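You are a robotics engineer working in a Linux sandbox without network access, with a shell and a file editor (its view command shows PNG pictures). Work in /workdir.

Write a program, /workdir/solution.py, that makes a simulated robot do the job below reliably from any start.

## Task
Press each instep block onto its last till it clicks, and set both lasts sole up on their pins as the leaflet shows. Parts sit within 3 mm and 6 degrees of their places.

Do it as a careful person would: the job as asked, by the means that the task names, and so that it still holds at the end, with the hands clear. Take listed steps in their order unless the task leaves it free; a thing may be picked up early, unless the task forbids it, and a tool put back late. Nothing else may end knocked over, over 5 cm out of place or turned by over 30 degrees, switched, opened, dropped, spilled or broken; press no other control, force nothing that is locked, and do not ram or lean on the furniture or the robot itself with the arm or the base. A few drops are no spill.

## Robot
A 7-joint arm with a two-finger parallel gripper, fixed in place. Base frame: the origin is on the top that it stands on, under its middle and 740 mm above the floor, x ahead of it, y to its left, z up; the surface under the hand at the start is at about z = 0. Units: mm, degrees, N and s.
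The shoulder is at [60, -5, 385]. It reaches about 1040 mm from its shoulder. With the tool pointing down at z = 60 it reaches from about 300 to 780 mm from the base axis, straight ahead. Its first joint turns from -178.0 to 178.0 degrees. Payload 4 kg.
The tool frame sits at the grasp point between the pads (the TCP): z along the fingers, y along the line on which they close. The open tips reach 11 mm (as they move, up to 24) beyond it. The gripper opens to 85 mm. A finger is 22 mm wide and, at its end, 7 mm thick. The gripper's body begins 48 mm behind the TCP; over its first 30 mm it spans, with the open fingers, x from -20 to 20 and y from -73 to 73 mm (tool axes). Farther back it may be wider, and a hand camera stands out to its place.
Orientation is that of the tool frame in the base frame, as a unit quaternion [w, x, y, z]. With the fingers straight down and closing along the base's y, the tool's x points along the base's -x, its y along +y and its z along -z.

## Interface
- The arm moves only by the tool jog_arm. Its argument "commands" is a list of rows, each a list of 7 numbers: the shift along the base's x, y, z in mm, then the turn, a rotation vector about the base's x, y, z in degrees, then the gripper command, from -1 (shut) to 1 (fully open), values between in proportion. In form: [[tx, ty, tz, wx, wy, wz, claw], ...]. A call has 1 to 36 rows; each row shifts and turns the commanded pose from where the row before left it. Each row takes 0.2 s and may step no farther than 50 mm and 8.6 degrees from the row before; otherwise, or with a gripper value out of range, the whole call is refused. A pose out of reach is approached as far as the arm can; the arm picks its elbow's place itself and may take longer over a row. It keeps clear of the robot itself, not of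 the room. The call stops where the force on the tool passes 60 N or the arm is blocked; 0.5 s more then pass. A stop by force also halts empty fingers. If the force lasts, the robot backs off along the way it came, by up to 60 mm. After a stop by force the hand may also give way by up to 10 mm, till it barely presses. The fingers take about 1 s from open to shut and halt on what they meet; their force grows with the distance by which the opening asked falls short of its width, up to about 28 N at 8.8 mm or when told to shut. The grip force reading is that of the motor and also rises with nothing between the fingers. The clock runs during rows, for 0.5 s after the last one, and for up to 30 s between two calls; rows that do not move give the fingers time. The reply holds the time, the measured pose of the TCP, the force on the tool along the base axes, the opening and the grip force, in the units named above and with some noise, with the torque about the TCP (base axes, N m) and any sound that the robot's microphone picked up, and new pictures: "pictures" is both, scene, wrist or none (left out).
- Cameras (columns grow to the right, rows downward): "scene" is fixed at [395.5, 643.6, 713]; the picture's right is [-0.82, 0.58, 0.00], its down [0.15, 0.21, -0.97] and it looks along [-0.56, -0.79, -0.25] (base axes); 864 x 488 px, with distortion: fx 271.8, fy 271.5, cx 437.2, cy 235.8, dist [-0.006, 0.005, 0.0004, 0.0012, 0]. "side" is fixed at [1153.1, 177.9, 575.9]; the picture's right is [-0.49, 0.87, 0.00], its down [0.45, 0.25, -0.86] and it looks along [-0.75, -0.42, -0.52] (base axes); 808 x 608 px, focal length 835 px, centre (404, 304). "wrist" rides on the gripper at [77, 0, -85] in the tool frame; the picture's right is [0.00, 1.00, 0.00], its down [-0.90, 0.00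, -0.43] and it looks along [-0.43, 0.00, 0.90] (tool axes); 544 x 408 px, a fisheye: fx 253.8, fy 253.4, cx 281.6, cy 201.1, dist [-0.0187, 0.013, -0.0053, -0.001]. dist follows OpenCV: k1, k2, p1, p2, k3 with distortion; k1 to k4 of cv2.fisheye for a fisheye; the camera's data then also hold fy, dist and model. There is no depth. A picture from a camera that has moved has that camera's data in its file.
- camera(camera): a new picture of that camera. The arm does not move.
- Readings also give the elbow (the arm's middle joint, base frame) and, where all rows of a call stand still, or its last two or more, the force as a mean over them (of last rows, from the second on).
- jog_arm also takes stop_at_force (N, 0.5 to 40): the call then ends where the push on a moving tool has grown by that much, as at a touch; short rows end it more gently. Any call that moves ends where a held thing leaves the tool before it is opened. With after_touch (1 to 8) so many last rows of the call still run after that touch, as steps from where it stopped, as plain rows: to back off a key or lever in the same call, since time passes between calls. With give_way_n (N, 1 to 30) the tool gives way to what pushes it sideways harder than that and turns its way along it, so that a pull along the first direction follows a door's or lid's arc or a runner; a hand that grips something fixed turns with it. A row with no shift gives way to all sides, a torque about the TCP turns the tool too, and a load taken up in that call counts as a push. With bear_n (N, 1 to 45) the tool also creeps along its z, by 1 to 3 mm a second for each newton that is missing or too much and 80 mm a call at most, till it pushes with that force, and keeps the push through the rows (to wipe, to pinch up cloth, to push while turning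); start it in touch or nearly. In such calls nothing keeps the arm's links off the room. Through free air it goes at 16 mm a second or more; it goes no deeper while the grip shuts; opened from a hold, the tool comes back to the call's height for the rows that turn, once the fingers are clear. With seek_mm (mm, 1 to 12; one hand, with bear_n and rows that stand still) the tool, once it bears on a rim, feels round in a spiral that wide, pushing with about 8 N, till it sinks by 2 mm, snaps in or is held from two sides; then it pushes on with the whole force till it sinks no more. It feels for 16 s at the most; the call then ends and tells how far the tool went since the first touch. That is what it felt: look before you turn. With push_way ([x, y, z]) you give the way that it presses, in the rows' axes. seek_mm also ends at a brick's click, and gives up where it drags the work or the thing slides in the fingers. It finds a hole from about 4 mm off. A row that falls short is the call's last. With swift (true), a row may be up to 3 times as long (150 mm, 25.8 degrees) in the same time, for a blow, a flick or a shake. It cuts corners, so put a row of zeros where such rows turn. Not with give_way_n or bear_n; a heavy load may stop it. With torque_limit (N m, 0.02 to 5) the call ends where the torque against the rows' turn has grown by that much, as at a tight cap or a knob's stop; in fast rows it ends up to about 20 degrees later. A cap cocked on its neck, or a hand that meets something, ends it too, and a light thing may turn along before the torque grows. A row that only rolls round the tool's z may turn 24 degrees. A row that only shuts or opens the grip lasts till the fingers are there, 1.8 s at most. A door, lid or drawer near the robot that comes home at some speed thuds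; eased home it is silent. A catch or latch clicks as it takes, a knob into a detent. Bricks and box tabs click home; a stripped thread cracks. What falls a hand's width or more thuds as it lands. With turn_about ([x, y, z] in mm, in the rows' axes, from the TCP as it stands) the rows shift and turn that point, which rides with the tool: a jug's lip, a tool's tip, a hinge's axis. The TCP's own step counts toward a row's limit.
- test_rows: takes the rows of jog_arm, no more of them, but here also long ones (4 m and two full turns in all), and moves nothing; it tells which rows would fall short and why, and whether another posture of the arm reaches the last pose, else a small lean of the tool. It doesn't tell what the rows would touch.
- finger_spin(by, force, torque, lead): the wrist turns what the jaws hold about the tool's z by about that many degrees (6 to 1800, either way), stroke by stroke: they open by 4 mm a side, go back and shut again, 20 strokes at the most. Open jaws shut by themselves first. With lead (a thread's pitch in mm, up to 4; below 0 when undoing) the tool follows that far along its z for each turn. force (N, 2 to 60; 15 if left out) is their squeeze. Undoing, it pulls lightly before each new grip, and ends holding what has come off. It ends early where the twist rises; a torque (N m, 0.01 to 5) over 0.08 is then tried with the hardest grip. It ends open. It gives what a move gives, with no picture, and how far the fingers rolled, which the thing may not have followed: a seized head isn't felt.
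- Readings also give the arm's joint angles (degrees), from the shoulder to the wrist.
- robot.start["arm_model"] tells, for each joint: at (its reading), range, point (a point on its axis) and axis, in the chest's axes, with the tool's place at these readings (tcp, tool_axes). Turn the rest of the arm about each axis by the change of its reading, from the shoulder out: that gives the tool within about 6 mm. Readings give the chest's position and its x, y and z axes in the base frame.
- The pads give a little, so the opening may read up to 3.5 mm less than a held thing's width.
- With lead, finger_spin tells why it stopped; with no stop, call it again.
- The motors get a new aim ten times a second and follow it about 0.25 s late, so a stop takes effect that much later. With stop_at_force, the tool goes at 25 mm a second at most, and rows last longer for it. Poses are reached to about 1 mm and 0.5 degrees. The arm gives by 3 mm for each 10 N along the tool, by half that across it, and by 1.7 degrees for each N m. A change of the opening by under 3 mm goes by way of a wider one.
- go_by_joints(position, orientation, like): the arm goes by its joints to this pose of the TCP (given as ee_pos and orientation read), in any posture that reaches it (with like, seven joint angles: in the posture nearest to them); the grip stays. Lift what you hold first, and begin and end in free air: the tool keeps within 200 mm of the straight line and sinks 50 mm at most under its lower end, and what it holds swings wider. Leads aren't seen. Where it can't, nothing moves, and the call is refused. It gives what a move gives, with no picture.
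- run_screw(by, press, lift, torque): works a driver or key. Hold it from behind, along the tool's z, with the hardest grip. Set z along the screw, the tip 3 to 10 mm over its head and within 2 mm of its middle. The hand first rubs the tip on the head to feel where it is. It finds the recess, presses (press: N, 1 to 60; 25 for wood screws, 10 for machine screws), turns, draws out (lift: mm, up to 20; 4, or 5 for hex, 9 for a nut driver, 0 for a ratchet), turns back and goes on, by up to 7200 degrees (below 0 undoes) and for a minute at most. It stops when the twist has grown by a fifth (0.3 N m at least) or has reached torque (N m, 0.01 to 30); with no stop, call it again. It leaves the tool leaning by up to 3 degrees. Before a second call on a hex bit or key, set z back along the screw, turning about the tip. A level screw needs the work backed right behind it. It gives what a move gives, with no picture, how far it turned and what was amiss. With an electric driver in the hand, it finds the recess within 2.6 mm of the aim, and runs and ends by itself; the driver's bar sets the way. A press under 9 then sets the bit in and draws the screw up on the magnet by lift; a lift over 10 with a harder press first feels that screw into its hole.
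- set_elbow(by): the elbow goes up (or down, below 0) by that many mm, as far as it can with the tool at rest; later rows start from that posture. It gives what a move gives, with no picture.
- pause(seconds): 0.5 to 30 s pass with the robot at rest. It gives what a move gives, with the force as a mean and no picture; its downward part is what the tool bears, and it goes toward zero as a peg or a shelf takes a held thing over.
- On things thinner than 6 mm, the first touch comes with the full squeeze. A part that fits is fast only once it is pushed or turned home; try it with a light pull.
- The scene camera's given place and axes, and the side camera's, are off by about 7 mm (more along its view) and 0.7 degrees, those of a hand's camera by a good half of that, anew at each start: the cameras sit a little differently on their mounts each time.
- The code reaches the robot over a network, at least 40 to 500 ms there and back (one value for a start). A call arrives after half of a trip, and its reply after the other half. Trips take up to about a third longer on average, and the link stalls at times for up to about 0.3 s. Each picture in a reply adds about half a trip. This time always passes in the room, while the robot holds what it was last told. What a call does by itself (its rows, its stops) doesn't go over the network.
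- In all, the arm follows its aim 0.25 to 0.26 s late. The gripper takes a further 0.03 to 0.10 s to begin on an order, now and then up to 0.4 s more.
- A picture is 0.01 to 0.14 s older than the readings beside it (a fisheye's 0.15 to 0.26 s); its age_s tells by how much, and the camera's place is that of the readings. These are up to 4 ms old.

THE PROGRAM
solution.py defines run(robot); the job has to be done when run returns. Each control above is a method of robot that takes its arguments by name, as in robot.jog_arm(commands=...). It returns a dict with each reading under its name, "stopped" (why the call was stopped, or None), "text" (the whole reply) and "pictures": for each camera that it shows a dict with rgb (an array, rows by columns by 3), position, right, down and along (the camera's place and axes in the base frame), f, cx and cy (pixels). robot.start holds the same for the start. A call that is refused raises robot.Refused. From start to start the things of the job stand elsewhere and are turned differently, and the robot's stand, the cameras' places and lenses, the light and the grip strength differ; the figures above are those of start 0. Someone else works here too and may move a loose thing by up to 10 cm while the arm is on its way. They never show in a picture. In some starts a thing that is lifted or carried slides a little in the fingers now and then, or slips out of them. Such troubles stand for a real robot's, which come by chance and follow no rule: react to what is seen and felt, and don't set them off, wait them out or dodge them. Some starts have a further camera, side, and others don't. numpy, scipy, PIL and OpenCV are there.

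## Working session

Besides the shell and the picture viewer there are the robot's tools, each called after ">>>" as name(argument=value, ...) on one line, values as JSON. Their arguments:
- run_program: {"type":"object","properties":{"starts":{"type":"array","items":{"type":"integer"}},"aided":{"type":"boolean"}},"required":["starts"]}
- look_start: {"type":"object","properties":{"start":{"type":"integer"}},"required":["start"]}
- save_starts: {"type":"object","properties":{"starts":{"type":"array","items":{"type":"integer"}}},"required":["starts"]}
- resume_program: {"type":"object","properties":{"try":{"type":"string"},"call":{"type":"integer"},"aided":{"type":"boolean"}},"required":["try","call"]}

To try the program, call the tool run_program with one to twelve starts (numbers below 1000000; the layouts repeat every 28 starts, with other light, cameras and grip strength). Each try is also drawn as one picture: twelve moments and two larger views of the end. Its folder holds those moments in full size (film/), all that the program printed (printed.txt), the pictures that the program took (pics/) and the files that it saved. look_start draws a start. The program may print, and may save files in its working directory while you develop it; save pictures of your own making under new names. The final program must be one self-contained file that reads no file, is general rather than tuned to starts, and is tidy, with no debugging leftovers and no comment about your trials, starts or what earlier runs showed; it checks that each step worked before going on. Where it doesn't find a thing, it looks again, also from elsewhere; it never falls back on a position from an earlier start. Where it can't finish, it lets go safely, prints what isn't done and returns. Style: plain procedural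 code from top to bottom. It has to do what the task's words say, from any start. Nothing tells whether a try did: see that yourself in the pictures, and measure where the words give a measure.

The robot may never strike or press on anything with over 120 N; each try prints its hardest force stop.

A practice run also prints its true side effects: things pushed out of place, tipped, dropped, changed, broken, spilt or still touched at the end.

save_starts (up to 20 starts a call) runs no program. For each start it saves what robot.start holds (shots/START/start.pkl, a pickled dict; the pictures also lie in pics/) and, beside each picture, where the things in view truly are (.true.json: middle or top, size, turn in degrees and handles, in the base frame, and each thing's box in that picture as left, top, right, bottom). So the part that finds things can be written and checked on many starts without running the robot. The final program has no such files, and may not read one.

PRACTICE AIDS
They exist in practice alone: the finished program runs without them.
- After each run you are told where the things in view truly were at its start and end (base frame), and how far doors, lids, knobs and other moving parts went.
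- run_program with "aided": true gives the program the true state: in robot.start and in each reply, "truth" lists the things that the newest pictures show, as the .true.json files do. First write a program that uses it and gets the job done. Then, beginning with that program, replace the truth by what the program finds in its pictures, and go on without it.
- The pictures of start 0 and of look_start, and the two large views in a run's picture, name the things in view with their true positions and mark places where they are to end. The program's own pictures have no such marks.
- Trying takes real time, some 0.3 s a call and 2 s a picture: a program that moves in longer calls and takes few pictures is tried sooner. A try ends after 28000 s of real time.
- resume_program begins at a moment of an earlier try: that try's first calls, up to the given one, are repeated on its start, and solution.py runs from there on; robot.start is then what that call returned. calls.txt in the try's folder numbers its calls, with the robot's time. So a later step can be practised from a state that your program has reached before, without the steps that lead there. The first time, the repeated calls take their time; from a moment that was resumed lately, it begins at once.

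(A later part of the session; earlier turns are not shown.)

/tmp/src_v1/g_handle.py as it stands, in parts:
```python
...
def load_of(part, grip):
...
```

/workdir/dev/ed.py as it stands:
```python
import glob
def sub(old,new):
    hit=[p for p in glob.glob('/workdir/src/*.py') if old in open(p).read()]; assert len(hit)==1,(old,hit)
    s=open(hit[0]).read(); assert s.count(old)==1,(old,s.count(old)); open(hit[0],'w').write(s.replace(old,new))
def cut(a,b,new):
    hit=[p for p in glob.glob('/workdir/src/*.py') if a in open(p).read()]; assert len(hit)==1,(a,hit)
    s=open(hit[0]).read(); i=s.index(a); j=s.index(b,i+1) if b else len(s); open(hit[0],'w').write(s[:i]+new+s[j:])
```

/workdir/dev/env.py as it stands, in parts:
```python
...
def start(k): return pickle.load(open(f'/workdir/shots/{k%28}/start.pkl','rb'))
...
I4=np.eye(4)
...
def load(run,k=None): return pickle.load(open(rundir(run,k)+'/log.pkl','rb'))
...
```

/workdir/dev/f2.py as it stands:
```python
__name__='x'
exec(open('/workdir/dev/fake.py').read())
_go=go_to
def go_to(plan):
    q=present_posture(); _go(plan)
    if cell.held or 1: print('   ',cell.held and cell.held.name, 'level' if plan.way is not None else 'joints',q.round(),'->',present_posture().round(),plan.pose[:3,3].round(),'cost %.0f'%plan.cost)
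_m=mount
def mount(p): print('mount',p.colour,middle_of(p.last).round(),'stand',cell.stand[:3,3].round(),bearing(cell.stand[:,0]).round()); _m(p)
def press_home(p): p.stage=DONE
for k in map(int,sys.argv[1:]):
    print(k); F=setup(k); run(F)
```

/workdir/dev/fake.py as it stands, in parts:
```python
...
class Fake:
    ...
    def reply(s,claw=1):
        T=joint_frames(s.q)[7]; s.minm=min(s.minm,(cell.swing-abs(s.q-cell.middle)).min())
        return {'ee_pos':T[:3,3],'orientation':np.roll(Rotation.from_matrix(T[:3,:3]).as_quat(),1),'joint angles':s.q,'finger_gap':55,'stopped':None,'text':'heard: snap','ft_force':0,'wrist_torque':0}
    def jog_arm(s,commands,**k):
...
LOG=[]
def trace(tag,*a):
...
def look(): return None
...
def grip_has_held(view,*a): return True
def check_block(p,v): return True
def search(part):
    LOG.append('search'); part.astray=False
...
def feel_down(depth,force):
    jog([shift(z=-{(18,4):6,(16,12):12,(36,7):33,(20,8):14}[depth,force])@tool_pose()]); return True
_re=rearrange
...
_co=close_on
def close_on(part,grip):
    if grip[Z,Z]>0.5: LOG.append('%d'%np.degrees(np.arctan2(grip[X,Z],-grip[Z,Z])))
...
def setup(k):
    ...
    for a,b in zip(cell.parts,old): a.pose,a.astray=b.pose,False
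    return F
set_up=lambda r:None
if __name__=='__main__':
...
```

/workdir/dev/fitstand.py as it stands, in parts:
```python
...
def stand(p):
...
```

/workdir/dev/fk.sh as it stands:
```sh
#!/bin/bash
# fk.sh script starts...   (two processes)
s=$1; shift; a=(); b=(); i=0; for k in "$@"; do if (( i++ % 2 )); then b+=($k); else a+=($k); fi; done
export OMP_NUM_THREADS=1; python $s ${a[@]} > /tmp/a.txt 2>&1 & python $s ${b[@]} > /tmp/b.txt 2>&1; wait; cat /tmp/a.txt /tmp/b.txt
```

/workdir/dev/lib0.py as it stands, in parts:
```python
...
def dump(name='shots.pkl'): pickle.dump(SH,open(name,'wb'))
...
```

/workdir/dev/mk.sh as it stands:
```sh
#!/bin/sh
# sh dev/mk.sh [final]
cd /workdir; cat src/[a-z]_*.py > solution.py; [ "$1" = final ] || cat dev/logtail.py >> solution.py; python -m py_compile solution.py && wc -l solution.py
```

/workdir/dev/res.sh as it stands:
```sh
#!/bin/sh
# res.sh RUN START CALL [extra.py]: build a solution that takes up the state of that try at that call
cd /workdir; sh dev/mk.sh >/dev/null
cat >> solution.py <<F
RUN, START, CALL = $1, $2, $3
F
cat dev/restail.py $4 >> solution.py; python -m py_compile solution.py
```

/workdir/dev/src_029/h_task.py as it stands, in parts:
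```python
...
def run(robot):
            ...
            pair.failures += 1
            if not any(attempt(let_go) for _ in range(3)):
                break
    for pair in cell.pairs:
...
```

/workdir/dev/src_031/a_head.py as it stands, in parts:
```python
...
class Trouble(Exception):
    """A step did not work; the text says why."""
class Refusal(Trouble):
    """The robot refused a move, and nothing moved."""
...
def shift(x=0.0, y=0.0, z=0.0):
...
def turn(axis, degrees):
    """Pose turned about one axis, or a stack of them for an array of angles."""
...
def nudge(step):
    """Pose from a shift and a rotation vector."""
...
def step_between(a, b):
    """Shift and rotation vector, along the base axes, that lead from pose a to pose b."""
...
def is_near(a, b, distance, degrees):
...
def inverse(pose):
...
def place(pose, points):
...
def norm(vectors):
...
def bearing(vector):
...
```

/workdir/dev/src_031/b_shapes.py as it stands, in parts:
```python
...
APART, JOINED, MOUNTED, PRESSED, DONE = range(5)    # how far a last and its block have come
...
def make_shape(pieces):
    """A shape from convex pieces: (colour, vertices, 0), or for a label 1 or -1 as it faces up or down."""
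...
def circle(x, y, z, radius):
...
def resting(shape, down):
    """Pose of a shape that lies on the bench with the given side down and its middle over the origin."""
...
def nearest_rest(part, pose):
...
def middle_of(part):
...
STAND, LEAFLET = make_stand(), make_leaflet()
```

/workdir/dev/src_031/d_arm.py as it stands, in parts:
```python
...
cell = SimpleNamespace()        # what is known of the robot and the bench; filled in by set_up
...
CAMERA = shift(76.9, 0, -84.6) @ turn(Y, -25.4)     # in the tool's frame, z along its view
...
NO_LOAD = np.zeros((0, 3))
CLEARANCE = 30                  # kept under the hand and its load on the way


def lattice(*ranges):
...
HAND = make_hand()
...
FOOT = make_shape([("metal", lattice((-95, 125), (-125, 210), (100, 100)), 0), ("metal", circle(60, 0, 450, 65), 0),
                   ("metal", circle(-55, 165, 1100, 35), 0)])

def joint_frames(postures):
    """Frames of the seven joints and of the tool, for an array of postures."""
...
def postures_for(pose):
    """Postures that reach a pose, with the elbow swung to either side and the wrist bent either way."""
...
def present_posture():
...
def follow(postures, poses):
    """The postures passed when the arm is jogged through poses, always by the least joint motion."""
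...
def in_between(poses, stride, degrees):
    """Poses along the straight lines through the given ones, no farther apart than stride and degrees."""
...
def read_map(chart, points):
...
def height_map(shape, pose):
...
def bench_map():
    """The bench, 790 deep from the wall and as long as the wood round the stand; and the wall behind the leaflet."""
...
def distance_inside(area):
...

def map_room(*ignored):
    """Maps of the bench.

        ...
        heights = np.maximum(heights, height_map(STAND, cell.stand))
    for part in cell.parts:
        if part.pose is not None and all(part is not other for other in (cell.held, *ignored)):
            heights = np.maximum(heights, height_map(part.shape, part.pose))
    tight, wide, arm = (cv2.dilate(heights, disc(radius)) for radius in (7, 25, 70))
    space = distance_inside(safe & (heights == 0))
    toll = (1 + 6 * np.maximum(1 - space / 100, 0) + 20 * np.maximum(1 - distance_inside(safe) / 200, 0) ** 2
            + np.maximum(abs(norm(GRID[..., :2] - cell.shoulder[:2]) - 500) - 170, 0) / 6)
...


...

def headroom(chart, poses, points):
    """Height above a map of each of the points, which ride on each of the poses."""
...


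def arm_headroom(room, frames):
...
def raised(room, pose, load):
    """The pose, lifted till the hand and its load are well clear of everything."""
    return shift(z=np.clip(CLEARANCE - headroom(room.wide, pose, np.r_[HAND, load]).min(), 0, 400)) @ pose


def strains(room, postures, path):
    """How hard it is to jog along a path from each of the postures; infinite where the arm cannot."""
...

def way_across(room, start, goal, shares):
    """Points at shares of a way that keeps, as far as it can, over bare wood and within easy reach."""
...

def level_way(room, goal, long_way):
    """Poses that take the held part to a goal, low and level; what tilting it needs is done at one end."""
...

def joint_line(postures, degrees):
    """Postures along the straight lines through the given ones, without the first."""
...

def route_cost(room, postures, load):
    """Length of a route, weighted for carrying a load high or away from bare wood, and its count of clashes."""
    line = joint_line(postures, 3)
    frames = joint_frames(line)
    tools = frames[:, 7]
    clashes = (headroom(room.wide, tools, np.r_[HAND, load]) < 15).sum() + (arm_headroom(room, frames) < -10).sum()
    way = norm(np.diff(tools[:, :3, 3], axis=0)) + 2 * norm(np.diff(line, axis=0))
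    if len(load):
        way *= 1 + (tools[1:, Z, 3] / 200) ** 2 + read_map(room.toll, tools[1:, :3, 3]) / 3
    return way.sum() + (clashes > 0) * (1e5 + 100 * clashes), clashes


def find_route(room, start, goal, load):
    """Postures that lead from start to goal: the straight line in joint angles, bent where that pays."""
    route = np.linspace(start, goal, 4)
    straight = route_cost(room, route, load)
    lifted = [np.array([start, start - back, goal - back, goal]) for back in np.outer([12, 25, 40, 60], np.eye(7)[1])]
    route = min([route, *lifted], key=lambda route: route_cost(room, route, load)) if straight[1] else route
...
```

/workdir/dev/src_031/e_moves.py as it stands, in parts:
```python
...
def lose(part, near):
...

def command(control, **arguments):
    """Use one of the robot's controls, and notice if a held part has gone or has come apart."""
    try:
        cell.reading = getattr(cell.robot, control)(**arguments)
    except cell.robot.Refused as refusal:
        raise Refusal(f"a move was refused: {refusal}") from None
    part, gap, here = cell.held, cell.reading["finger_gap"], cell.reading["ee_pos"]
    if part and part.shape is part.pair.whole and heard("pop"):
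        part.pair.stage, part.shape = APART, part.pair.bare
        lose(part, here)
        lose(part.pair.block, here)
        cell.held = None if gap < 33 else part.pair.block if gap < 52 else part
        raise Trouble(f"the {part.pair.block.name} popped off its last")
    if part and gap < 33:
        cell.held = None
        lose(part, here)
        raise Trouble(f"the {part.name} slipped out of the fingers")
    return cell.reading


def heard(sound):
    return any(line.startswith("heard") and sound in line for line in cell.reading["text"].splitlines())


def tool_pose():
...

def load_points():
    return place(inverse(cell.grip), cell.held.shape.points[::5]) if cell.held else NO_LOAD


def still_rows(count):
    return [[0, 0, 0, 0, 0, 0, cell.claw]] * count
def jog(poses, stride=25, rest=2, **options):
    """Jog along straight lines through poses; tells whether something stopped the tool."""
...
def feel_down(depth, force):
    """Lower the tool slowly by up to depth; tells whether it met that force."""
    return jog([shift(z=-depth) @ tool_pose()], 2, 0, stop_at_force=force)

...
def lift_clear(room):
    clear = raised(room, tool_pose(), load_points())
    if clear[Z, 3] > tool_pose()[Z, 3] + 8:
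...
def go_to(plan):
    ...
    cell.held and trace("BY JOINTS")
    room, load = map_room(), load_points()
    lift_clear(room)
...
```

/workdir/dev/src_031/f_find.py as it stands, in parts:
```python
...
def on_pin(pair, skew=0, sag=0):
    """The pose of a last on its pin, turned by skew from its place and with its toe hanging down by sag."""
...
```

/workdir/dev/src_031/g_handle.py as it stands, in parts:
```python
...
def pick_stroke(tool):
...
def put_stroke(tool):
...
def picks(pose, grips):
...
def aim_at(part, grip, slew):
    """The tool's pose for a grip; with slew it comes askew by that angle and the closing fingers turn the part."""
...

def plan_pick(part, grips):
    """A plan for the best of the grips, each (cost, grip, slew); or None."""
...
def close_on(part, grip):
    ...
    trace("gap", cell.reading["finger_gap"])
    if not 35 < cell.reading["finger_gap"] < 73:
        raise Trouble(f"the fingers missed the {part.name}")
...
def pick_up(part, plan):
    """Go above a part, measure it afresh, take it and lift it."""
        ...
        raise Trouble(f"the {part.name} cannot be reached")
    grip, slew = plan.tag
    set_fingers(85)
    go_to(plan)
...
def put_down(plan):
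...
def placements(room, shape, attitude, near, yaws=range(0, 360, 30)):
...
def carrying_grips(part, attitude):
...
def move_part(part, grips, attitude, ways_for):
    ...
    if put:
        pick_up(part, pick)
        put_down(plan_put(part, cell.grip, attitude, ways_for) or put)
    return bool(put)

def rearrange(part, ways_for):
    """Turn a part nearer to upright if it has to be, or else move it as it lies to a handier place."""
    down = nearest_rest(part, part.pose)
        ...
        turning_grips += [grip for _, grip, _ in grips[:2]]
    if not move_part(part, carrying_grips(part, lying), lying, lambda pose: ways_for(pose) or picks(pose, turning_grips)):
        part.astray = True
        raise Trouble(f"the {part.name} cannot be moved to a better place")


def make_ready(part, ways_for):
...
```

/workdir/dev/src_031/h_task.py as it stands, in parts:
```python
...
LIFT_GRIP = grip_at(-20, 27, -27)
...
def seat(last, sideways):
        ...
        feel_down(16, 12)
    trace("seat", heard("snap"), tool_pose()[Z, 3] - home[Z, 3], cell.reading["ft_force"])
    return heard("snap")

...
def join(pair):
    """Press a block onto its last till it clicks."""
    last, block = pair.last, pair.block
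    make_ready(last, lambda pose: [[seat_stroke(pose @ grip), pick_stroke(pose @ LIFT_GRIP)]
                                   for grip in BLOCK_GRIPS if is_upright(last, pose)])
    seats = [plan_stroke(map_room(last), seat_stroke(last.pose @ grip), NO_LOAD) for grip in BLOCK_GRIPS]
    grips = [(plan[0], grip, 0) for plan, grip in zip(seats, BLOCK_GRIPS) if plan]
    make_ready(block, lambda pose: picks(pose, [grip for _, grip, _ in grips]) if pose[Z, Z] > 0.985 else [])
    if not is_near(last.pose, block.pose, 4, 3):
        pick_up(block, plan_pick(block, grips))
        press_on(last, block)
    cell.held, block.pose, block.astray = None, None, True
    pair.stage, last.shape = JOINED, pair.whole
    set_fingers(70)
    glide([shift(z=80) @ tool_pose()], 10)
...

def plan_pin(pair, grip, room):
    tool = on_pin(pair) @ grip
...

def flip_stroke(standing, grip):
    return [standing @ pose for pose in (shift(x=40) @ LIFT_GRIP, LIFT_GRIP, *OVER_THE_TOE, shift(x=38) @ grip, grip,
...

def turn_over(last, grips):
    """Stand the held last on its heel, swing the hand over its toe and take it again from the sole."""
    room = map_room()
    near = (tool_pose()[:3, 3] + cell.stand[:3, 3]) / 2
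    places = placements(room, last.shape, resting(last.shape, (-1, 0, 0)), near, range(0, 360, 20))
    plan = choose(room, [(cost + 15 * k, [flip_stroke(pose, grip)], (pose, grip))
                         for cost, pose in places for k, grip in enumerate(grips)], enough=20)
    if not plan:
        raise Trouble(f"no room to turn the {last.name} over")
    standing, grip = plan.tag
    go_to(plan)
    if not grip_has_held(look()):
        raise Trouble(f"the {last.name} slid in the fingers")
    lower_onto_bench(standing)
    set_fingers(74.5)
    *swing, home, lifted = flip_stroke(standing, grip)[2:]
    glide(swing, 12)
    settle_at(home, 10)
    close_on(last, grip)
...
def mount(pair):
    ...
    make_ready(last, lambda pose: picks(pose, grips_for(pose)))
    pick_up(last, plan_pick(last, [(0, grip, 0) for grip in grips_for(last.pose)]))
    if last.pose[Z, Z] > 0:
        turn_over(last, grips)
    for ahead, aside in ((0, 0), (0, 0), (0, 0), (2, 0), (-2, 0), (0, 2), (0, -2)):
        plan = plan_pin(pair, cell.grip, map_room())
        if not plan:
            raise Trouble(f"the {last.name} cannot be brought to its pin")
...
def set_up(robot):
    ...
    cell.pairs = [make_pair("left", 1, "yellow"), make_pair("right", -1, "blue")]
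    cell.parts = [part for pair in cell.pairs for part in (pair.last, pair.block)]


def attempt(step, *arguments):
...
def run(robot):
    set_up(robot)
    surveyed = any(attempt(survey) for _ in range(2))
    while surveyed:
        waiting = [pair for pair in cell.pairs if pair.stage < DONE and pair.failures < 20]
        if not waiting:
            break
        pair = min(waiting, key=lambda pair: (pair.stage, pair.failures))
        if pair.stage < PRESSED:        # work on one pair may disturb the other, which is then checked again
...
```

```bash
cd /workdir; cat > /tmp/e.py <<'E'
exec(open('/workdir/dev/ed.py').read())
# ---- look-ahead
sub('''CLEARANCE = 30                  # kept under the hand and its load on the way
''','''CLEARANCE = 30                  # kept under the hand and its load on the way
DETOUR = 500                    # the strain charged for carrying a part by the joints, not by a level way
''')
sub('''circle(-55, 165, 1100, 35)''','''circle(-55, 165, 1100, 45)''')
cut('def strains(room, postures, path):','def way_across','''def strains(room, postures, path, legs=()):
    """How hard it is to jog along a path from each of the postures; infinite where the arm cannot.

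    The legs, each (part, grip, poses), are strokes to which a part is to be carried after that.
    """
    track = follow(postures, path)
    frames, moves = joint_frames(track), abs(np.diff(track, axis=0))
    margins = (cell.swing - abs(track - cell.middle)).min(axis=0)
    usable = (margins.min(axis=1) > 6) & (arm_headroom(room, frames).min(axis=(0, 2)) > 0)
    usable &= (norm(frames[:, :, 7, :3, 3] - path[:, None, :3, 3]).max(axis=0) < 3) & (moves.max(axis=(0, 2)) < 35)
    strain = np.where(usable, (np.maximum(30 - margins, 0) ** 2).sum(axis=1) / 10 + moves.sum(axis=(0, 2)) / 20, np.inf)
    if legs and usable.any():
        strain[usable] += np.minimum(plan_carry(room, track[-1, usable], path[-1], legs)[0], DETOUR)
    return strain


def plan_stroke(room, poses, load, legs=()):
    """How hard it is for the arm to jog through poses, and the best posture for the first; or None."""
    points = np.r_[HAND, load]
    if headroom(room.tight, np.array(poses), points).min() < -1 or not len(postures_for(poses[-1])):
        return None
    entry, leave = raised(room, poses[0], load), raised(room, poses[-1], load)
    path, postures = in_between([entry, *poses, leave], 50, 12), postures_for(entry)
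    postures = postures[(abs(postures - cell.middle) < cell.swing - 6).all(axis=1)]
    if not len(postures) or headroom(room.tight, path, points).min() < -1:
        return None
    if headroom(room.wide, np.array([entry, leave]), points).min() < CLEARANCE - 1:
        return None
    strain = (strains(room, postures, path, legs) + abs(postures[:, 2]) / 8
              + abs(postures - present_posture()).sum(axis=1) / 15)
    if strain.min() == np.inf:
        return None
    return strain.min(), follow(postures[[strain.argmin()]], in_between([entry, poses[0]], 50, 12))[-1, 0]


''')
cut('def level_way(room, goal, long_way):','def joint_line','''def level_way(room, part, grip, start, goal, long_way):
    """Poses that take a part from start to goal, low and level; what tilting it needs is done at one end."""
    spin = goal @ inverse(start)
    yaw = bearing([spin[X, X] + spin[Y, Y], spin[Y, X] - spin[X, Y]])
    tilt = step_between(start, turn(Z, -yaw) @ goal) * [0, 0, 0, 1, 1, 1]
    yaw -= long_way * np.copysign(360, yaw)
    moving, tilting = int(max(norm(goal[:3, 3] - start[:3, 3]) / 20, abs(yaw) / 6.5)) + 2, int(norm(tilt) / 6.5) + 1
    steps = np.arange(moving + tilting + 1)
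    tilt_first = abs((start @ inverse(grip))[Z, X]) > 0.7      # the part is on end
    along = np.clip((steps - tilting * tilt_first) / moving, 0, 1)
    tilted = np.clip((steps - moving * (not tilt_first)) / tilting, 0, 1)
    poses = turn(Z, yaw * along) @ np.array([nudge(tilt * share) for share in tilted]) @ start
    poses[:, :3, 3] = way_across(room, start[:3, 3], goal[:3, 3], along)
    heights = poses[:, Z, 3] + CLEARANCE - headroom(room.wide, poses, np.r_[HAND, load_of(part, grip)]).min(axis=1)
    heights[[0, -1]] = np.maximum(heights[[0, -1]], poses[[0, -1], Z, 3])
    poses[:, Z, 3] = np.minimum((heights - 12 * abs(steps - steps[:, None])).max(axis=1), 900)
    return poses


def plan_carry(room, postures, start, legs):
    """How hard it is from each posture to go through the legs by level ways, and the best way to the first leg."""
    (part, grip, poses), *later = legs
    best, best_way = np.full(len(postures), np.inf), None
    for long_way in (False, True):
        way = level_way(room, part, grip, start, poses[0], long_way)
        path = in_between([start, *way[::2], *poses, shift(z=30) @ poses[-1]], 60, 15)
        strain = strains(room, postures, path, later)
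        best, best_way = np.minimum(best, strain), way if strain.min() < best.min() else best_way
        if best.min() < DETOUR:
            break
    return best, best_way


def choose(room, options, load=NO_LOAD, enough=8, legs_for=lambda tag: []):
    """A plan for the best of the options (cost, strokes, tag), a stroke being poses to jog through; or None.

    The plan holds the tag, the first pose, the posture for it and, if a part is held, a level way there if any.
    """
    found, whole_room = [], cell.held and map_room()
    for cost, (poses, *others), tag in sorted(options, key=lambda option: option[0]):
        later = list(takewhile(bool, (plan_stroke(room, stroke, load) for stroke in others)))
        first = len(later) == len(others) and plan_stroke(room, poses, load, legs_for(tag))
        if not first:
            continue
        (strain, posture), way = first, None
        if cell.held:
            legs = [(cell.held, cell.grip, poses), *legs_for(tag)]
            carry, way = plan_carry(whole_room, present_posture()[None], tool_pose(), legs)
            strain = strain + DETOUR if way is None else carry[0]
        found.append(SimpleNamespace(cost=cost + strain + sum(plan[0] for plan in later), strain=strain, tag=tag,
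                                     pose=poses[0], posture=posture, way=way))
        if len(found) >= enough * (4 if all(plan.strain >= DETOUR for plan in found) else 1):
            break
    return min(found, key=lambda plan: plan.cost, default=None)


''')
sub('''def load_points():
    return place(inverse(cell.grip), cell.held.shape.points[::5]) if cell.held else NO_LOAD


''','')
sub('''def headroom(chart, poses, points):''','''def load_of(part, grip):
    """Points of a part, if there is one, in the frame of the tool that holds it."""
    return place(inverse(grip), part.shape.points[::5]) if part else NO_LOAD


def headroom(chart, poses, points):''')
sub('raised(room, tool_pose(), load_points())','raised(room, tool_pose(), load_of(cell.held, cell.grip))')
sub('room, load = map_room(), load_points()','room, load = map_room(), load_of(cell.held, cell.grip)')
cut('def plan_pick(part, grips):','def close_on','''def plan_pick(part, grips, stroke_for=None):
    """A plan for the best of the grips, each (cost, grip, slew); or None. stroke_for gives a grip's next stroke."""
    options = [(cost, [pick_stroke(aim_at(part, grip, slew))], (grip, slew)) for cost, grip, slew in grips]
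    return choose(map_room(part), options, enough=4,
                  legs_for=lambda tag: [(part, tag[0], stroke_for(tag[0]))] if stroke_for else [])


''')
sub('    grip, slew = plan.tag\n','    grip, slew = plan.tag[:2]\n')
sub('35 < cell.reading["finger_gap"] < 73','35 < cell.reading["finger_gap"] < 79')
sub('''        pick_up(part, pick)
        put_down(''','''        pick_up(part, plan_pick(part, [(0, *pick.tag)], lambda grip: put_stroke(put.tag @ grip)))
        put_down(''')
cut('def plan_pin(pair, grip, room):','def flip_stroke','''def pin_stroke(pair, grip):
    return [shift(z=50) @ on_pin(pair) @ grip, on_pin(pair) @ grip]


def plan_pin(pair, grip, room):
    toe = place(inverse(grip), pair.whole.points[pair.whole.points[:, X] > -25][::3])
    return choose(room, [(0, [pin_stroke(pair, grip)], None)], toe)


''')
cut('def turn_over(last, grips):','    if not grip_has_held(look()):\n        raise Trouble(f"the {last.name} slid','''def turn_over(last, grips):
    """Lift an upright last, stand it on its heel, swing the hand over its toe and take it again from the sole."""
    def legs_for(tag):
        _, _, standing, grip = tag
        return [(last, LIFT_GRIP, flip_stroke(standing, grip)), (last, grip, pin_stroke(last.pair, grip))]

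    room, lift = map_room(last), pick_stroke(last.pose @ LIFT_GRIP)
    near = (middle_of(last) + cell.stand[:3, 3]) / 2
    places = placements(room, last.shape, resting(last.shape, (-1, 0, 0)), near, range(0, 360, 20))
    options = [(cost + 15 * k, [lift, flip_stroke(pose, grip)], (LIFT_GRIP, 0, pose, grip))
               for cost, pose in places for k, grip in enumerate(grips)]
    plan = choose(room, options, enough=20, legs_for=legs_for)
    if not plan:
        raise Trouble(f"no room to turn the {last.name} over")
    _, _, standing, grip = plan.tag
    pick_up(last, plan)
    go_to(choose(room, [(0, [flip_stroke(standing, grip)], plan.tag)], legs_for=lambda tag: legs_for(tag)[1:]))
''')
sub('''    pick_up(last, plan_pick(last, [(0, grip, 0) for grip in grips_for(last.pose)]))
    if last.pose[Z, Z] > 0:
        turn_over(last, grips)
''','''    if last.pose[Z, Z] > 0:
        turn_over(last, grips)
    else:
        pick_up(last, plan_pick(last, [(0, grip, 0) for grip in grips], lambda grip: pin_stroke(pair, grip)))
''')
# ---- the latch is followed by ear
cut('def command(control, **arguments):','def heard(sound)','''def command(control, **arguments):
    """Use one of the robot's controls, and notice if a block clicks home or pops off, or a held part has gone."""
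    try:
        cell.reading = getattr(cell.robot, control)(**arguments)
    except cell.robot.Refused as refusal:
        raise Refusal(f"a move was refused: {refusal}") from None
    pair, gap, here = cell.pair, cell.reading["finger_gap"], cell.reading["ee_pos"]
    if heard("snap") and pair.stage == APART:
        pair.stage, pair.last.shape, pair.block.pose, pair.block.astray = JOINED, pair.whole, None, True
        cell.held = None if cell.held is pair.block else cell.held
    if heard("pop") and pair.stage >= JOINED:
        pair.stage, pair.last.shape = APART, pair.bare
        lose(pair.last, here)
        lose(pair.block, here)
        cell.held = None if gap < 33 else cell.held
        raise Trouble(f"the {pair.block.name} popped off its last")
    if cell.held and gap < 33:
        part, cell.held = cell.held, None
        lose(part, here)
        raise Trouble(f"the {part.name} slipped out of the fingers")
    return cell.reading


''')
sub('''    trace("seat", heard("snap"), tool_pose()[Z, 3] - home[Z, 3], cell.reading["ft_force"])
    return heard("snap")''','''    trace("seat", heard("snap"), tool_pose()[Z, 3] - home[Z, 3], cell.reading["ft_force"])
    return last.pair.stage == JOINED''')
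sub('''    last, block = pair.last, pair.block
    make_ready(last''','''    last, block = pair.last, pair.block
    for part in (last, block):
        if part.astray:
            search(part)
    make_ready(last''')
sub('''    if not is_near(last.pose, block.pose, 4, 3):
        pick_up(block, plan_pick(block, grips))
        press_on(last, block)
    cell.held, block.pose, block.astray = None, None, True
    pair.stage, last.shape = JOINED, pair.whole
''','''    pick_up(block, plan_pick(block, grips, lambda grip: seat_stroke(last.pose @ grip)))
    press_on(last, block)
''')
sub('''    for part in cell.parts:
        if part.pose is not None and all(part is not other for other in (cell.held, *ignored)):
            heights''','''    for part in cell.parts:
        if part.pose is not None and part is not cell.held and not (ignored and goes_with(part, ignored)):
            heights''')
sub('def map_room(*ignored):\n    """Maps of the bench.','''def goes_with(part, other):
    """Whether two parts are the same one, or a last and the block that lies loose in its notch."""
    return part is other or (part.pair is other.pair and is_near(part.pose, other.pose, 20, 25))


def map_room(ignored=None):
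    """Maps of the bench, without the part that is held or ignored.''')
sub('''    cell.parts = [part for pair in cell.pairs for part in (pair.last, pair.block)]
''','''    cell.parts = [part for pair in cell.pairs for part in (pair.last, pair.block)]
    cell.pair = cell.pairs[0]       # the one being worked on
''')
sub('pair = min(waiting, key','cell.pair = pair = min(waiting, key')
sub('pair.failures < 20','pair.failures < 40')
sub('for _ in range(2))\n    while surveyed','for _ in range(3))\n    while surveyed')
# ---- a neighbour that is in the way
sub('''    if not move_part(part, carrying_grips(part, lying), lying, lambda pose: ways_for(pose) or picks(pose, turning_grips)):
        part.astray = True
        raise Trouble(f"the {part.name} cannot be moved to a better place")
''','''    if move_as_it_lies(part, lambda pose: ways_for(pose) or picks(pose, turning_grips)):
        return
    for other in cell.parts:
        loose = other is not part and other.pose is not None and other.pair.stage < MOUNTED
        if loose and norm(middle_of(other) - middle_of(part)) < 220:
            if other.astray:
                search(other)
            if move_as_it_lies(other, lambda pose: []):
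                return
    part.astray = True
    raise Trouble(f"the {part.name} cannot be moved to a better place")
''')
sub('''def rearrange(part, ways_for):
    """Turn a part nearer to upright if it has to be, or else move it as it lies to a handier place."""''','''def move_as_it_lies(part, ways_for):
    lying = resting(part.shape, nearest_rest(part, part.pose))
    return move_part(part, carrying_grips(part, lying), lying, ways_for)


def rearrange(part, ways_for):
    """Turn a part nearer to upright if need be, or move it to a handier place, or move a neighbour out of its way."""''')
E
python /tmp/e.py && grep -n "load_points\|map_room(.*,.*)" src/*.py | grep -v "choose(\|plan_stroke" ; cat > /tmp/e.py <<'E'
s=open('/workdir/dev/fake.py').read()
s=s.replace("'text':'heard: snap'","'text':''")
s=s.replace("    jog([shift(z=-{(18,4):6,(16,12):12,(36,7):33,(20,8):14}[depth,force])@tool_pose()]); return True",
"""    jog([shift(z=-{(18,4):6,(16,12):12,(36,7):33,(20,8):14}.get((depth,force),20))@tool_pose()])
    if depth==16: p=cell.pair; p.stage,p.last.shape,p.block.pose,p.block.astray,cell.held=JOINED,p.whole,None,True,None
    return True""")
s=s.replace("    return F\n","    cell.pair=cell.pairs[0]\n    return F\n")
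open('/workdir/dev/fake.py','w').write(s)
E
python /tmp/e.py; time bash dev/fk.sh dev/fake.py 14 27 13 15 0 1
```

```text
src/e_moves.py:106:    room, load = map_room(), load_of(cell.held, cell.grip)
src/g_handle.py:80:        room, here = map_room(), tool_pose()
src/h_task.py:82:    room, lift = map_room(last), pick_stroke(last.pose @ LIFT_GRIP)
14 move left r697 L26/67 L28/129 move blue br780 L28/120 L19/134 L40/109 -153 L51/167 move right r461 L27/182 JOINTS -153 JOINTS calls 142 gj 37 top 199 carry 3539 off 0 margin 7  67s
13 L28/134 move right r340 L26/61 move blue br758 L13/58 L36/134 L41/133 -153 L28/167 L21/109 -153 L34/167 calls 132 gj 37 top 0 carry 3757 off 0 margin 10  20s
0 L26/134 L40/134 L26/109 -153 L29/167 L26/109 -153 L33/167 calls 87 gj 15 top 0 carry 2809 off 0 margin 20  13s
27 move yellow br240 L13/59 L31/134 L32/134 L46/156 -153 L42/167 L25/109 -153 L34/167 calls 99 gj 15 top 0 carry 4149 off 0 margin 10  32s
join: no free way for the arm
join: no free way for the arm
join: no free way for the arm
join: no free way for the arm
join: no free way for the arm
join: no free way for the arm
join: no free way for the arm
join: no free way for the arm
join: no free way for the arm
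join: no free way for the arm
join: no free way for the arm
join: no free way for the arm
join: no free way for the arm
join: no free way for the arm
join: no free way for the arm
join: no free way for the arm
join: no free way for the arm
join: no free way for the arm
join: no free way for the arm
join: no free way for the arm
join: no free way for the arm
join: no free way for the arm
join: no free way for the arm
join: no free way for the arm
join: no free way for the arm
join: no free way for the arm
join: no free way for the arm
join: no free way for the arm
join: no free way for the arm
join: no free way for the arm
join: no free way for the arm
join: no free way for the arm
join: no free way for the arm
join: no free way for the arm
join: no free way for the arm
join: no free way for the arm
join: no free way for the arm
join: no free way for the arm
join: no free way for the arm
join: no free way for the arm
join: no free way for the arm
join: no free way for the arm
join: no free way for the arm
join: no free way for the arm
join: no free way for the arm
join: no free way for the arm
join: no free way for the arm
join: no free way for the arm
join: no free way for the arm
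join: no free way for the arm
join: no free way for the arm
join: no free way for the arm
join: no free way for the arm
join: no free way for the arm
join: no free way for the arm
join: no free way for the arm
join: no free way for the arm
join: no free way for the arm
join: no free way for the arm
join: no free way for the arm
join: no free way for the arm
join: no free way for the arm
join: no free way for the arm
join: no free way for the arm
join: no free way for the arm
join: no free way for the arm
join: no free way for the arm
join: no free way for the arm
join: no free way for the arm
join: no free way for the arm
join: no free way for the arm
join: no free way for the arm
join: no free way for the arm
join: no free way for the arm
join: no free way for the arm
join: no free way for the arm
join: no free way for the arm
join: no free way for the arm
join: no free way for the arm
join: no free way for the arm
Not done: the yellow block is not on the left last.
Not done: the left last does not sit true on its pin.
Not done: the blue block is not on the right last.
Not done: the right last does not sit true on its pin.
15 move right r398 move right r398 move right r398 move right r398 move right r398 move right r398 move right r398 move right r398 move right r398 move right r398 move right r398 move right r398 move right r398 move right r398 move right r398 move right r398 move right r398 move right r398 move right r398 move right r398 move right r398 move right r398 move right r398 move right r398 move right r398 move right r398 move right r398 move right r398 move right r398 move right r398 move right r398 move right r398 move right r398 move right r398 move right r398 move right r398 move right r398 move right r398 move right r398 move right r398 calls 160 gj 0 top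 0 carry 0 off 0 margin 51  117s
1 move yellow br263 L9/58 L36/134 L28/129 L24/109 -153 L28/167 L40/181 -153 L33/209 calls 108 gj 23 top 0 carry 3177 off 0 margin 10  17s
real	2m46.965s
user	4m23.384s
sys	0m1.182s
```

```bash
cd /workdir; cat > /tmp/e.py <<'E'
exec(open('/workdir/dev/ed.py').read())
sub('''circle(-55, 165, 1100, 45), 0)])
''','''circle(-55, 165, 1100, 25), 0)])
ELBOW_ROOM = make_shape([("metal", circle(-55, 165, 1100, 118), 0)])    # kept free of the arm round the mast
''')
sub('''    space = distance_inside(safe & (heights == 0))
''','''    arm = np.maximum(arm, height_map(ELBOW_ROOM, np.eye(4)))
    space = distance_inside(safe & (heights == 0))
''')
sub('''    """The pose, lifted till the hand and its load are well clear of everything."""
    return shift(z=np.clip(CLEARANCE - headroom(room.wide, pose, np.r_[HAND, load]).min(), 0, 400)) @ pose
''','''    """The pose, lifted till the hand and its load are well clear of all that they can be lifted over."""
    lifts = CLEARANCE - headroom(room.wide, pose, np.r_[HAND, load])
    return shift(z=lifts.max(where=lifts < 400, initial=0)) @ pose
''')
cut('def route_cost(room, postures, load):','def find_route','''def route_cost(room, postures, load):
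    """Length of a route, weighted for carrying a load high or away from bare wood, and its count of clashes.

    Those that the arm has at the start do not count while it is leaving them.
    """
    line = joint_line(postures, 3)
    frames = joint_frames(line)
    tools = frames[:, 7]
    near = (headroom(room.wide, tools, np.r_[HAND, load]) < 15).sum(axis=1) + (arm_headroom(room, frames) < -10).sum(axis=1)
    clashes = (near - np.minimum.accumulate(near)).sum()
    way = norm(np.diff(tools[:, :3, 3], axis=0)) + 2 * norm(np.diff(line, axis=0))
    if len(load):
        way *= 1 + (tools[1:, Z, 3] / 200) ** 2 + read_map(room.toll, tools[1:, :3, 3]) / 3
    return way.sum() + 1e5 * (clashes > 0) + 100 * near.sum(), near.sum()


''')
sub('''    return way.sum() + 1e5 * (clashes > 0) + 100 * near.sum(), near.sum()''','''    return way.sum() + 1e5 * (clashes > 0) + 100 * near.sum(), clashes''')
E
python /tmp/e.py; sed -i 's/^  for k in map(int,sys.argv\[1:\]):$/  for k in map(int,sys.argv[1:]):/' dev/fake.py; time bash dev/fk.sh dev/f2.py 14 15 | cut -c1-170 | uniq | head -70
```

```text
14
    None joints [ 33.  27.  -8.  77.   4.  76. 139.] -> [ 74.  70.   0.  39.  -0.  71. 105.] [255. 664. 121.] cost 25
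    left last level [ 74.  74.  -0.  40.  -0.  66. 105.] -> [ 84.  74.  27.  45. -28.  66. -34.] [228. 660.  61.] cost 67
    None joints [ 84.  71.  27.  44. -28.  70. -34.] -> [ 47.  70. -82. 132.  80.  71.  11.] [ 34. 308. 118.] cost 126
    yellow block level [ 49.  78. -74. 133.  92.  70.   7.] -> [ 56.  76. -70.  59.  67.  81. -81.] [176. 631. 129.] cost 46
    None joints [ 57.  77. -70.  49.  67.  84. -73.] -> [  36.   73.  -32.   41.   23.   59. -146.] [547. 570. 115.] cost 34
    blue block level [  40.   81.  -31.   32.   23.   60. -145.] -> [  54.   64.  -46.   96.   42.   40. -114.] [ 63. 489.  59.] cost 81
    None joints [  50.   60.  -49.   96.   39.   45. -111.] -> [ 67.  52. -39.  98.  43.  47.  54.] [ 57. 489. 118.] cost 56
    blue block level [ 69.  58. -34.  98.  48.  40.  50.] -> [ 46.  39. -10. 111.  13.  30.  -9.] [311. 336. 129.] cost 12
mount yellow [210. 650.  35.] stand [251. 463.   0.] -45.0
    None joints [ 46.  41. -11. 103.  12.  37.  -8.] -> [ 89.  57.  -0.  80.  41.  36. -91.] [190. 639. 112.] cost 312
    left last level [ 86.  64.  -0.  73.  42.  34. -89.] -> [ 89.  79. -34.  70.  88.  98.  30.] [178. 570. 110.] cost 175
    left last level [ 42. 100. -85.  28.  32. 101. 109.] -> [ 24.  54. -38.  90.   5.  41. -97.] [324. 475. 161.] cost 80
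mount blue [334. 371.  35.] stand [251. 463.   0.] -45.0
    None joints [ 19.  51. -40.  89.   4.  47. -94.] -> [  74.   43.   30.  114.  -45.   29. -135.] [318. 347. 123.] cost 44
    right last level [  68.   50.   22.  113.  -52.   22. -130.] -> [ 81.  58.  -3.  82.  -2.  43. -51.] [108. 540.  63.] cost 74
    None joints [ 80.  53.  -3.  81.  -2.  49. -51.] -> [  87.   51.  -26.  104.   73.   48. -134.] [ 70. 519. 112.] cost 705
    right last joints [  85.   58.  -22.  100.   79.   44. -135.] -> [ 91.  87. -49.  54. 101. 109.  40.] [138. 610. 110.] cost 1155
    right last joints [  51.  103. -102.   19.   46.  104.  107.] -> [ 46.  38.   0. 115. 131. -37. 131.] [240. 391. 161.] cost 537
    None joints [ 43.  34.   3. 113. 136. -44. 130.] -> [ 50.  35.  -0.  90. -19.  51.  82.] [342. 452. 249.] cost 22
15
    None joints [ 94.  22. -15.  94.   6.  65.  70.] -> [ 18.  36.   0. 127.   0.  17.  21.] [381. 105. 117.] cost 83
    yellow block level [ 18.  46.   0. 128.   0.   7.  21.] -> [ 52.  66. -29.  52.  28.  68.  89.] [368. 582. 129.] cost 36
    None joints [ 55.  64. -29.  55.  28.  67.  85.] -> [ 43.  40.  -0. 112.   0.  28.  21.] [365. 284. 121.] cost 52
    right last level [ 43.  48.   0. 113.   0.  20.  21.] -> [ 19.  54.  25. 100. -37.  34. -33.] [540.  32.  61.] cost 97
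    None joints [ 21.  50.  28.  99. -34.  40. -35.] -> [  67.   80.   10.   19.  -25.   79. -100.] [299. 709. 115.] cost 576
    blue block level [  68.   87.   10.   12.  -25.   78. -102.] -> [ 81.  59.  -4.  82.  -3.  53. -21.] [ 87. 487.  59.] cost 108
    None joints [ 80.  57.  -3.  77.  -3.  60. -21.] -> [ 87.  45.  -0.  98.   0.  36. -27.] [ 86. 485. 118.] cost 80
    blue block level [ 87.  52.  -0.  99.   0.  29. -27.] -> [-19.  49. -34.  97.  37.  45.  88.] [551.  14. 129.] cost 55
mount yellow [328. 594.  35.] stand [250. 405.   0.] 0.0
    None joints [-16.  47. -34. 101.  36.  44.  83.] -> [  61.   75.  -53.   57. -103.  -85.   53.] [306. 600. 112.] cost 292
    left last level [  58.   78.  -51.   58. -100.  -80.   54.] -> [ -54.   99.  -75.  101. -144.  -67.   93.] [366. 137. 110.] cost 127
    left last level [  47.   70.  -29.  108. -115.  -89.   -8.] -> [  22.   77.  -77.   72. -134.  -82.   93.] [293. 465. 161.] cost 47
mount blue [530.  50.  35.] stand [250. 405.   0.] 0.0
    None joints [  22.   75.  -77.   63. -135.  -89.   98.] -> [   1.   53.  -39.  110. -103.  -59.   31.] [519.  70. 112.] cost 195
    right last level [ -2.  59. -34. 108. -95. -55.  29.] -> [ -62.   96.  -74.   83. -152.  -72.  100.] [489.  17. 110.] cost 78
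    right last level [  24.   70.  -23.   95. -111.  -89.    8.] -> [   6.   72.  -76.   93. -136.  -75.   93.] [293. 346. 161.] cost 26
    None joints [   5.   71.  -77.   85. -138.  -82.   98.] -> [  51.   38.  -32.   92. -139.  -59.   80.] [299. 465. 249.] cost 16
real	1m7.994s
user	1m39.743s
sys	0m0.608s
```

```bash
cd /workdir; cat dev/fall.py; python dev/fall.py 29 30 31 2>&1 | cut -c1-150
```

```text
exec(open('/workdir/dev/env.py').read())
R=[]
for d in sorted(sum((glob.glob(f'/workdir/runs/{int(a):03d}_start*') for a in sys.argv[1:]),[])):
    log=pickle.load(open(d+'/log.pkl','rb')); L=open(d+'/trace.txt').read().splitlines()
    for j,l in enumerate(L):
        if 'slipped out' in l:
            name=l.split('the ')[1].split(' slipped')[0].replace('block','instep block'); c=int(L[j+1].split()[0]); r=log[c][2]; T=toolof(r)
            t=[t for n,k,rr in log[c+1:] if not isinstance(rr,str) and k.get('pictures') for t in rr.get('truth',[]) if t['name']==name]
            if t: R.append((name[-5:],int(T[2,3]),int(np.degrees(np.arccos(-T[2,2]))),int(norm(np.subtract(t[0]['centre'][:2],T[:2,3]))),t[0]['tilt'],t[0]['centre'][2],d[-11:],c,log[c][0][:3]))
for r in sorted(R): print(*r,sep='\t')
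 last	61	4	6	0	34.0	031_start19	186	jog
 last	75	15	33	105	26.0	/029_start1	365	jog
 last	84	27	146	156	23.0	/029_start3	139	jog
 last	85	14	34	104	27.0	/029_start1	463	jog
 last	86	38	40	105	26.0	031_start18	323	jog
 last	87	26	96	156	23.0	031_start19	247	jog
 last	87	27	74	104	27.0	/029_start3	163	jog
 last	87	36	44	105	26.0	/029_start1	388	jog
 last	89	31	98	104	27.0	030_start14	356	jog
 last	89	58	82	104	27.0	/029_start1	239	jog
 last	89	58	117	104	27.0	031_start19	392	jog
 last	92	0	54	0	34.0	/031_start4	40	jog
 last	93	4	88	0	34.0	/030_start8	56	jog
 last	94	11	41	0	34.0	/031_start3	205	jog
 last	98	0	23	0	34.0	/030_start7	55	jog
 last	100	26	114	105	26.0	/030_start9	117	jog
 last	100	27	147	104	27.0	/030_start8	379	jog
 last	100	49	79	0	34.0	/031_start4	144	jog
 last	101	12	115	104	27.0	030_start10	182	jog
 last	101	34	58	0	34.0	/029_start1	293	jog
 last	101	51	86	0	34.0	/030_start8	223	jog
 last	103	30	23	0	34.0	/030_start8	171	jog
 last	104	30	29	0	34.0	030_start14	451	jog
 last	105	29	97	105	26.0	031_start14	173	go_
 last	106	26	4	156	23.0	/030_start9	89	jog
 last	106	27	19	0	34.0	030_start14	471	go_
 last	108	62	101	0	34.0	/030_start8	442	jog
 last	110	62	90	0	34.0	030_start13	160	jog
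 last	111	6	179	156	23.0	030_start14	334	jog
 last	112	62	25	0	34.0	/029_start4	156	jog
 last	122	29	24	0	34.0	031_start19	648	jog
 last	131	27	23	0	34.0	030_start14	435	jog
 last	150	26	112	0	34.0	/030_start8	333	jog
 last	150	27	106	104	27.0	031_start19	344	jog
 last	153	26	93	104	27.0	/029_start4	182	jog
 last	154	26	64	0	34.0	/030_start8	353	jog
 last	157	14	36	105	26.0	031_start14	344	jog
 last	163	31	137	109	33.0	031_start19	289	jog
 last	164	31	289	105	26.0	031_start14	157	go_
 last	167	27	382	105	26.0	031_start14	256	go_
 last	168	27	15	0	34.0	/031_start3	184	jog
 last	183	26	64	0	34.0	/029_start1	190	jog
 last	184	27	141	104	27.0	/029_start1	218	jog
 last	194	27	83	105	26.0	/031_start3	233	jog
 last	198	26	86	105	26.0	/029_start1	323	jog
 last	211	26	112	104	27.0	/029_start1	445	jog
 last	216	32	199	156	23.0	/030_start7	283	go_
block	49	1	8	0	16.0	031_start19	164	jog
block	53	0	48	0	16.0	/031_start4	99	jog
block	53	0	53	0	16.0	030_start14	85	jog
block	53	10	86	0	16.0	/029_start2	121	jog
block	53	14	54	0	16.0	030_start10	64	jog
block	54	0	40	0	16.0	030_start14	180	jog
block	54	0	49	0	16.0	/029_start4	59	jog
block	56	0	7	0	16.0	/030_start7	38	jog
block	56	4	33	0	16.0	/030_start7	155	jog
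block	57	0	15	0	16.0	031_start19	93	jog
block	57	0	17	0	16.0	/030_start7	204	jog
block	58	0	5	0	16.0	031_start19	611	jog
block	58	0	6	0	16.0	030_start14	163	jog
block	58	9	16	0	16.0	/031_start3	62	jog
block	58	14	13	0	16.0	031_start14	61	jog
block	59	14	3	0	16.0	030_start13	63	jog
block	59	24	12	0	16.0	030_start11	64	jog
block	61	0	24	0	16.0	030_start13	85	jog
block	68	0	80	0	16.0	/029_start3	72	jog
block	68	30	77	90	29.0	031_start16	80	jog
block	75	49	12	153	4.0	031_start19	548	jog
block	77	0	84	0	16.0	/030_start7	81	jog
block	83	0	77	0	16.0	/030_start7	134	jog
block	93	0	68	0	16.0	/030_start7	225	jog
block	98	10	18	0	16.0	030_start14	103	jog
block	104	0	80	0	16.0	030_start14	200	jog
block	108	6	141	153	4.0	031_start19	630	jog
block	110	0	65	0	16.0	031_start19	61	jog
block	118	0	70	0	16.0	/030_start8	40	jog
block	127	0	85	0	16.0	/029_start4	89	jog
block	128	0	70	0	16.0	/029_start2	74	go_
block	139	10	94	0	16.0	030_start14	45	go_
block	156	47	100	0	16.0	031_start19	592	jog
```

```bash
cd /workdir; cat > dev/mc.py <<'E'
# random slips in the kinematic stand-in: mc.py seeds...
_argv=__import__('sys').argv; __name__='x'
src=open('/workdir/dev/fake.py').read()
exec(src.replace("def search(part):","def _search(part):"))
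TRUE={}; MSG=[]; import builtins, collections, os
def true_map(skip):
    H=np.maximum(height_map(FOOT,I4),height_map(STAND,cell.stand)); L=height_map(LEAFLET,cell.leaflet); H=np.maximum(H,L)
    bench,wall=bench_map(); H=np.maximum(H,wall*2000.)
    for p in cell.parts:
        P=TRUE.get(p.name,p.pose)
        if p is not skip and P is not None and p.pair.stage<MOUNTED: H=np.maximum(H,height_map(p.shape,P))
    return H,bench
def land(part,at,z,sig=None):
    H,bench=true_map(part); last='last' in part.name
    sig=sig or ((70 if last else 50) if z>65 else 28)
    down=part.rests[R.choice(4,p=[.42,.23,.23,.12]) if last else R.choice(5,p=[.8,.04,.03,.03,.1])]
    c=at[:2]+R.normal(0,sig,2); A=turn(Z,R.uniform(0,360))@resting(part.shape,down)
    off=np.array(sorted(product(range(-200,201,5),repeat=2),key=lambda d:d[0]**2+d[1]**2))
    for d in off:
        P=shift(*(c+d))@A
        if read_map(H,place(P,part.shape.points)).max()==0 and not (H[height_map(part.shape,P)>0]>0).any(): break
    if not read_map(bench,P[:3,3]+place(A,part.shape.middle)-A[:3,3]): raise KeyboardInterrupt('FELL OFF at %s'%c.round())
    TRUE[part.name]=P; LOG.append('SLIP')
class Slip(Fake):
    def jog_arm(s,commands,**k):
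        rows=np.array(commands); w=(norm(rows[:,:3])>0.1).sum()
        if cell.held and not k.get('stop_at_force') and R.random()<P*min(w/30+.15,1)*(w>0):
            n=R.integers(1,len(rows)+1); r=Fake.jog_arm(s,commands[:n]); land(cell.held,r['ee_pos'],r['ee_pos'][2]); return {**r,'finger_gap':0}
        return Fake.jog_arm(s,commands)
    def go_by_joints(s,**k):
        r=Fake.go_by_joints(s,**k)
        if cell.held and R.random()<P/4: land(cell.held,r['ee_pos'],r['ee_pos'][2],100); return {**r,'finger_gap':0}
        return r
Fake0=Fake
def look(): return tool_pose()@CAMERA
def skew_on_pin(p,v): return None
def find_part(part,views,rests,floors):
    P=TRUE.get(part.name,part.pose); m=place(P,part.shape.middle)
    if not any((lambda l: l[2]>0.72*norm(l) and norm(l)<750)(place(inverse(v),m)) for v in views): return False
    part.pose=TRUE.pop(part.name,part.pose); _search(part); return True
def print(*a,**k):
    if 'slipped' in a[0]: return
    MSG.append(a[0])
    if MSG.count(a[0])==3:
        pickle.dump(({k:v for k,v in vars(cell).items() if k!='robot'},dict(TRUE)),open(f'/workdir/dev/mc/{SEED}.pkl','wb'))
    if MSG.count(a[0])>=5: raise KeyboardInterrupt('STUCK '+str([(p.name,middle_of(p).round().tolist(),p.pose[2,2].round(1)) for p in cell.parts if p.pose is not None and p.pair.stage<MOUNTED and p.name in a[0]]))
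os.makedirs('/workdir/dev/mc',exist_ok=True)
if _argv[0].endswith('mc.py'):
  for SEED in map(int,_argv[1:]):
    R=np.random.default_rng(SEED); P=0.4; TRUE.clear(); MSG.clear(); F=setup(SEED%28); F.__class__=Slip; t=time.time(); end='ok'
    try: run(F)
    except KeyboardInterrupt as e: end=str(e)
    builtins.print(SEED,SEED%28,end,'slips',LOG.count('SLIP'),'joints',LOG.count('JOINTS'),'moves',sum(l.startswith('move') for l in LOG),'calls',F.n,dict(collections.Counter(MSG)),'%.0fs'%(time.time()-t),flush=True)
E
sh dev/mk.sh; cp -r src dev/src_032; (OMP_NUM_THREADS=1 nohup python dev/mc.py $(seq 0 83) > /tmp/mc0.txt 2>&1 &) ; sleep 240; cat /tmp/mc0.txt
```

```text
1703 solution.py
0 0 STUCK [('left last', [23.0, -556.0, 27.0], np.float64(-0.2))] slips 15 joints 1 moves 16 calls 481 {'mount: the left last cannot be moved to a better place': 5} 103s
1 1 ok slips 12 joints 0 moves 10 calls 393 {} 96s
```

```bash
cd /workdir; cat > dev/restail.py <<'E'
import pickle, glob
_set_up = set_up
def set_up(robot):
    d = glob.glob(f"/workdir/runs/{RUN:03d}_start{START}")[0]
    log = pickle.load(open(d + "/log.pkl", "rb"))
    _set_up(SimpleNamespace(start=log[0][2])); cell.robot, cell.reading = robot, robot.start
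    S, cell.wood = pickle.load(open(d + "/states.pkl", "rb")); s = S[CALL]
    for key in ('mount','stand','leaflet','grip','claw'): setattr(cell,key,s[key])
    for p,(pose,astray) in zip(cell.parts,s['parts']):
        p.pose,p.astray=pose,astray
        if p.name==s['held']: cell.held=p
    for p,st in zip(cell.pairs,s['stages']): p.stage=st; p.last.shape=p.whole if st>=JOINED else p.bare
    tweak()
def tweak(): pass
def survey(): pass
E
cat > /tmp/x.py <<'E'
def mount(pair): pair.stage = DONE
E
sh dev/res.sh 31 18 125 /tmp/x.py; grep -n "^ *12[3-7]\b" runs/031_start18/calls.txt | cut -c1-120; head -3 runs/031_start18/calls.txt | cut -c1-150
```

```text
123:123 316.7 s jog_arm
124:124 319.7 s jog_arm
125:125 321.7 s jog_arm
126:126 325.5 s go_by_joints
127:127 326.6 s jog_arm
1 1.2 s jog_arm
2 4.0 s go_by_joints
3 6.4 s go_by_joints
```

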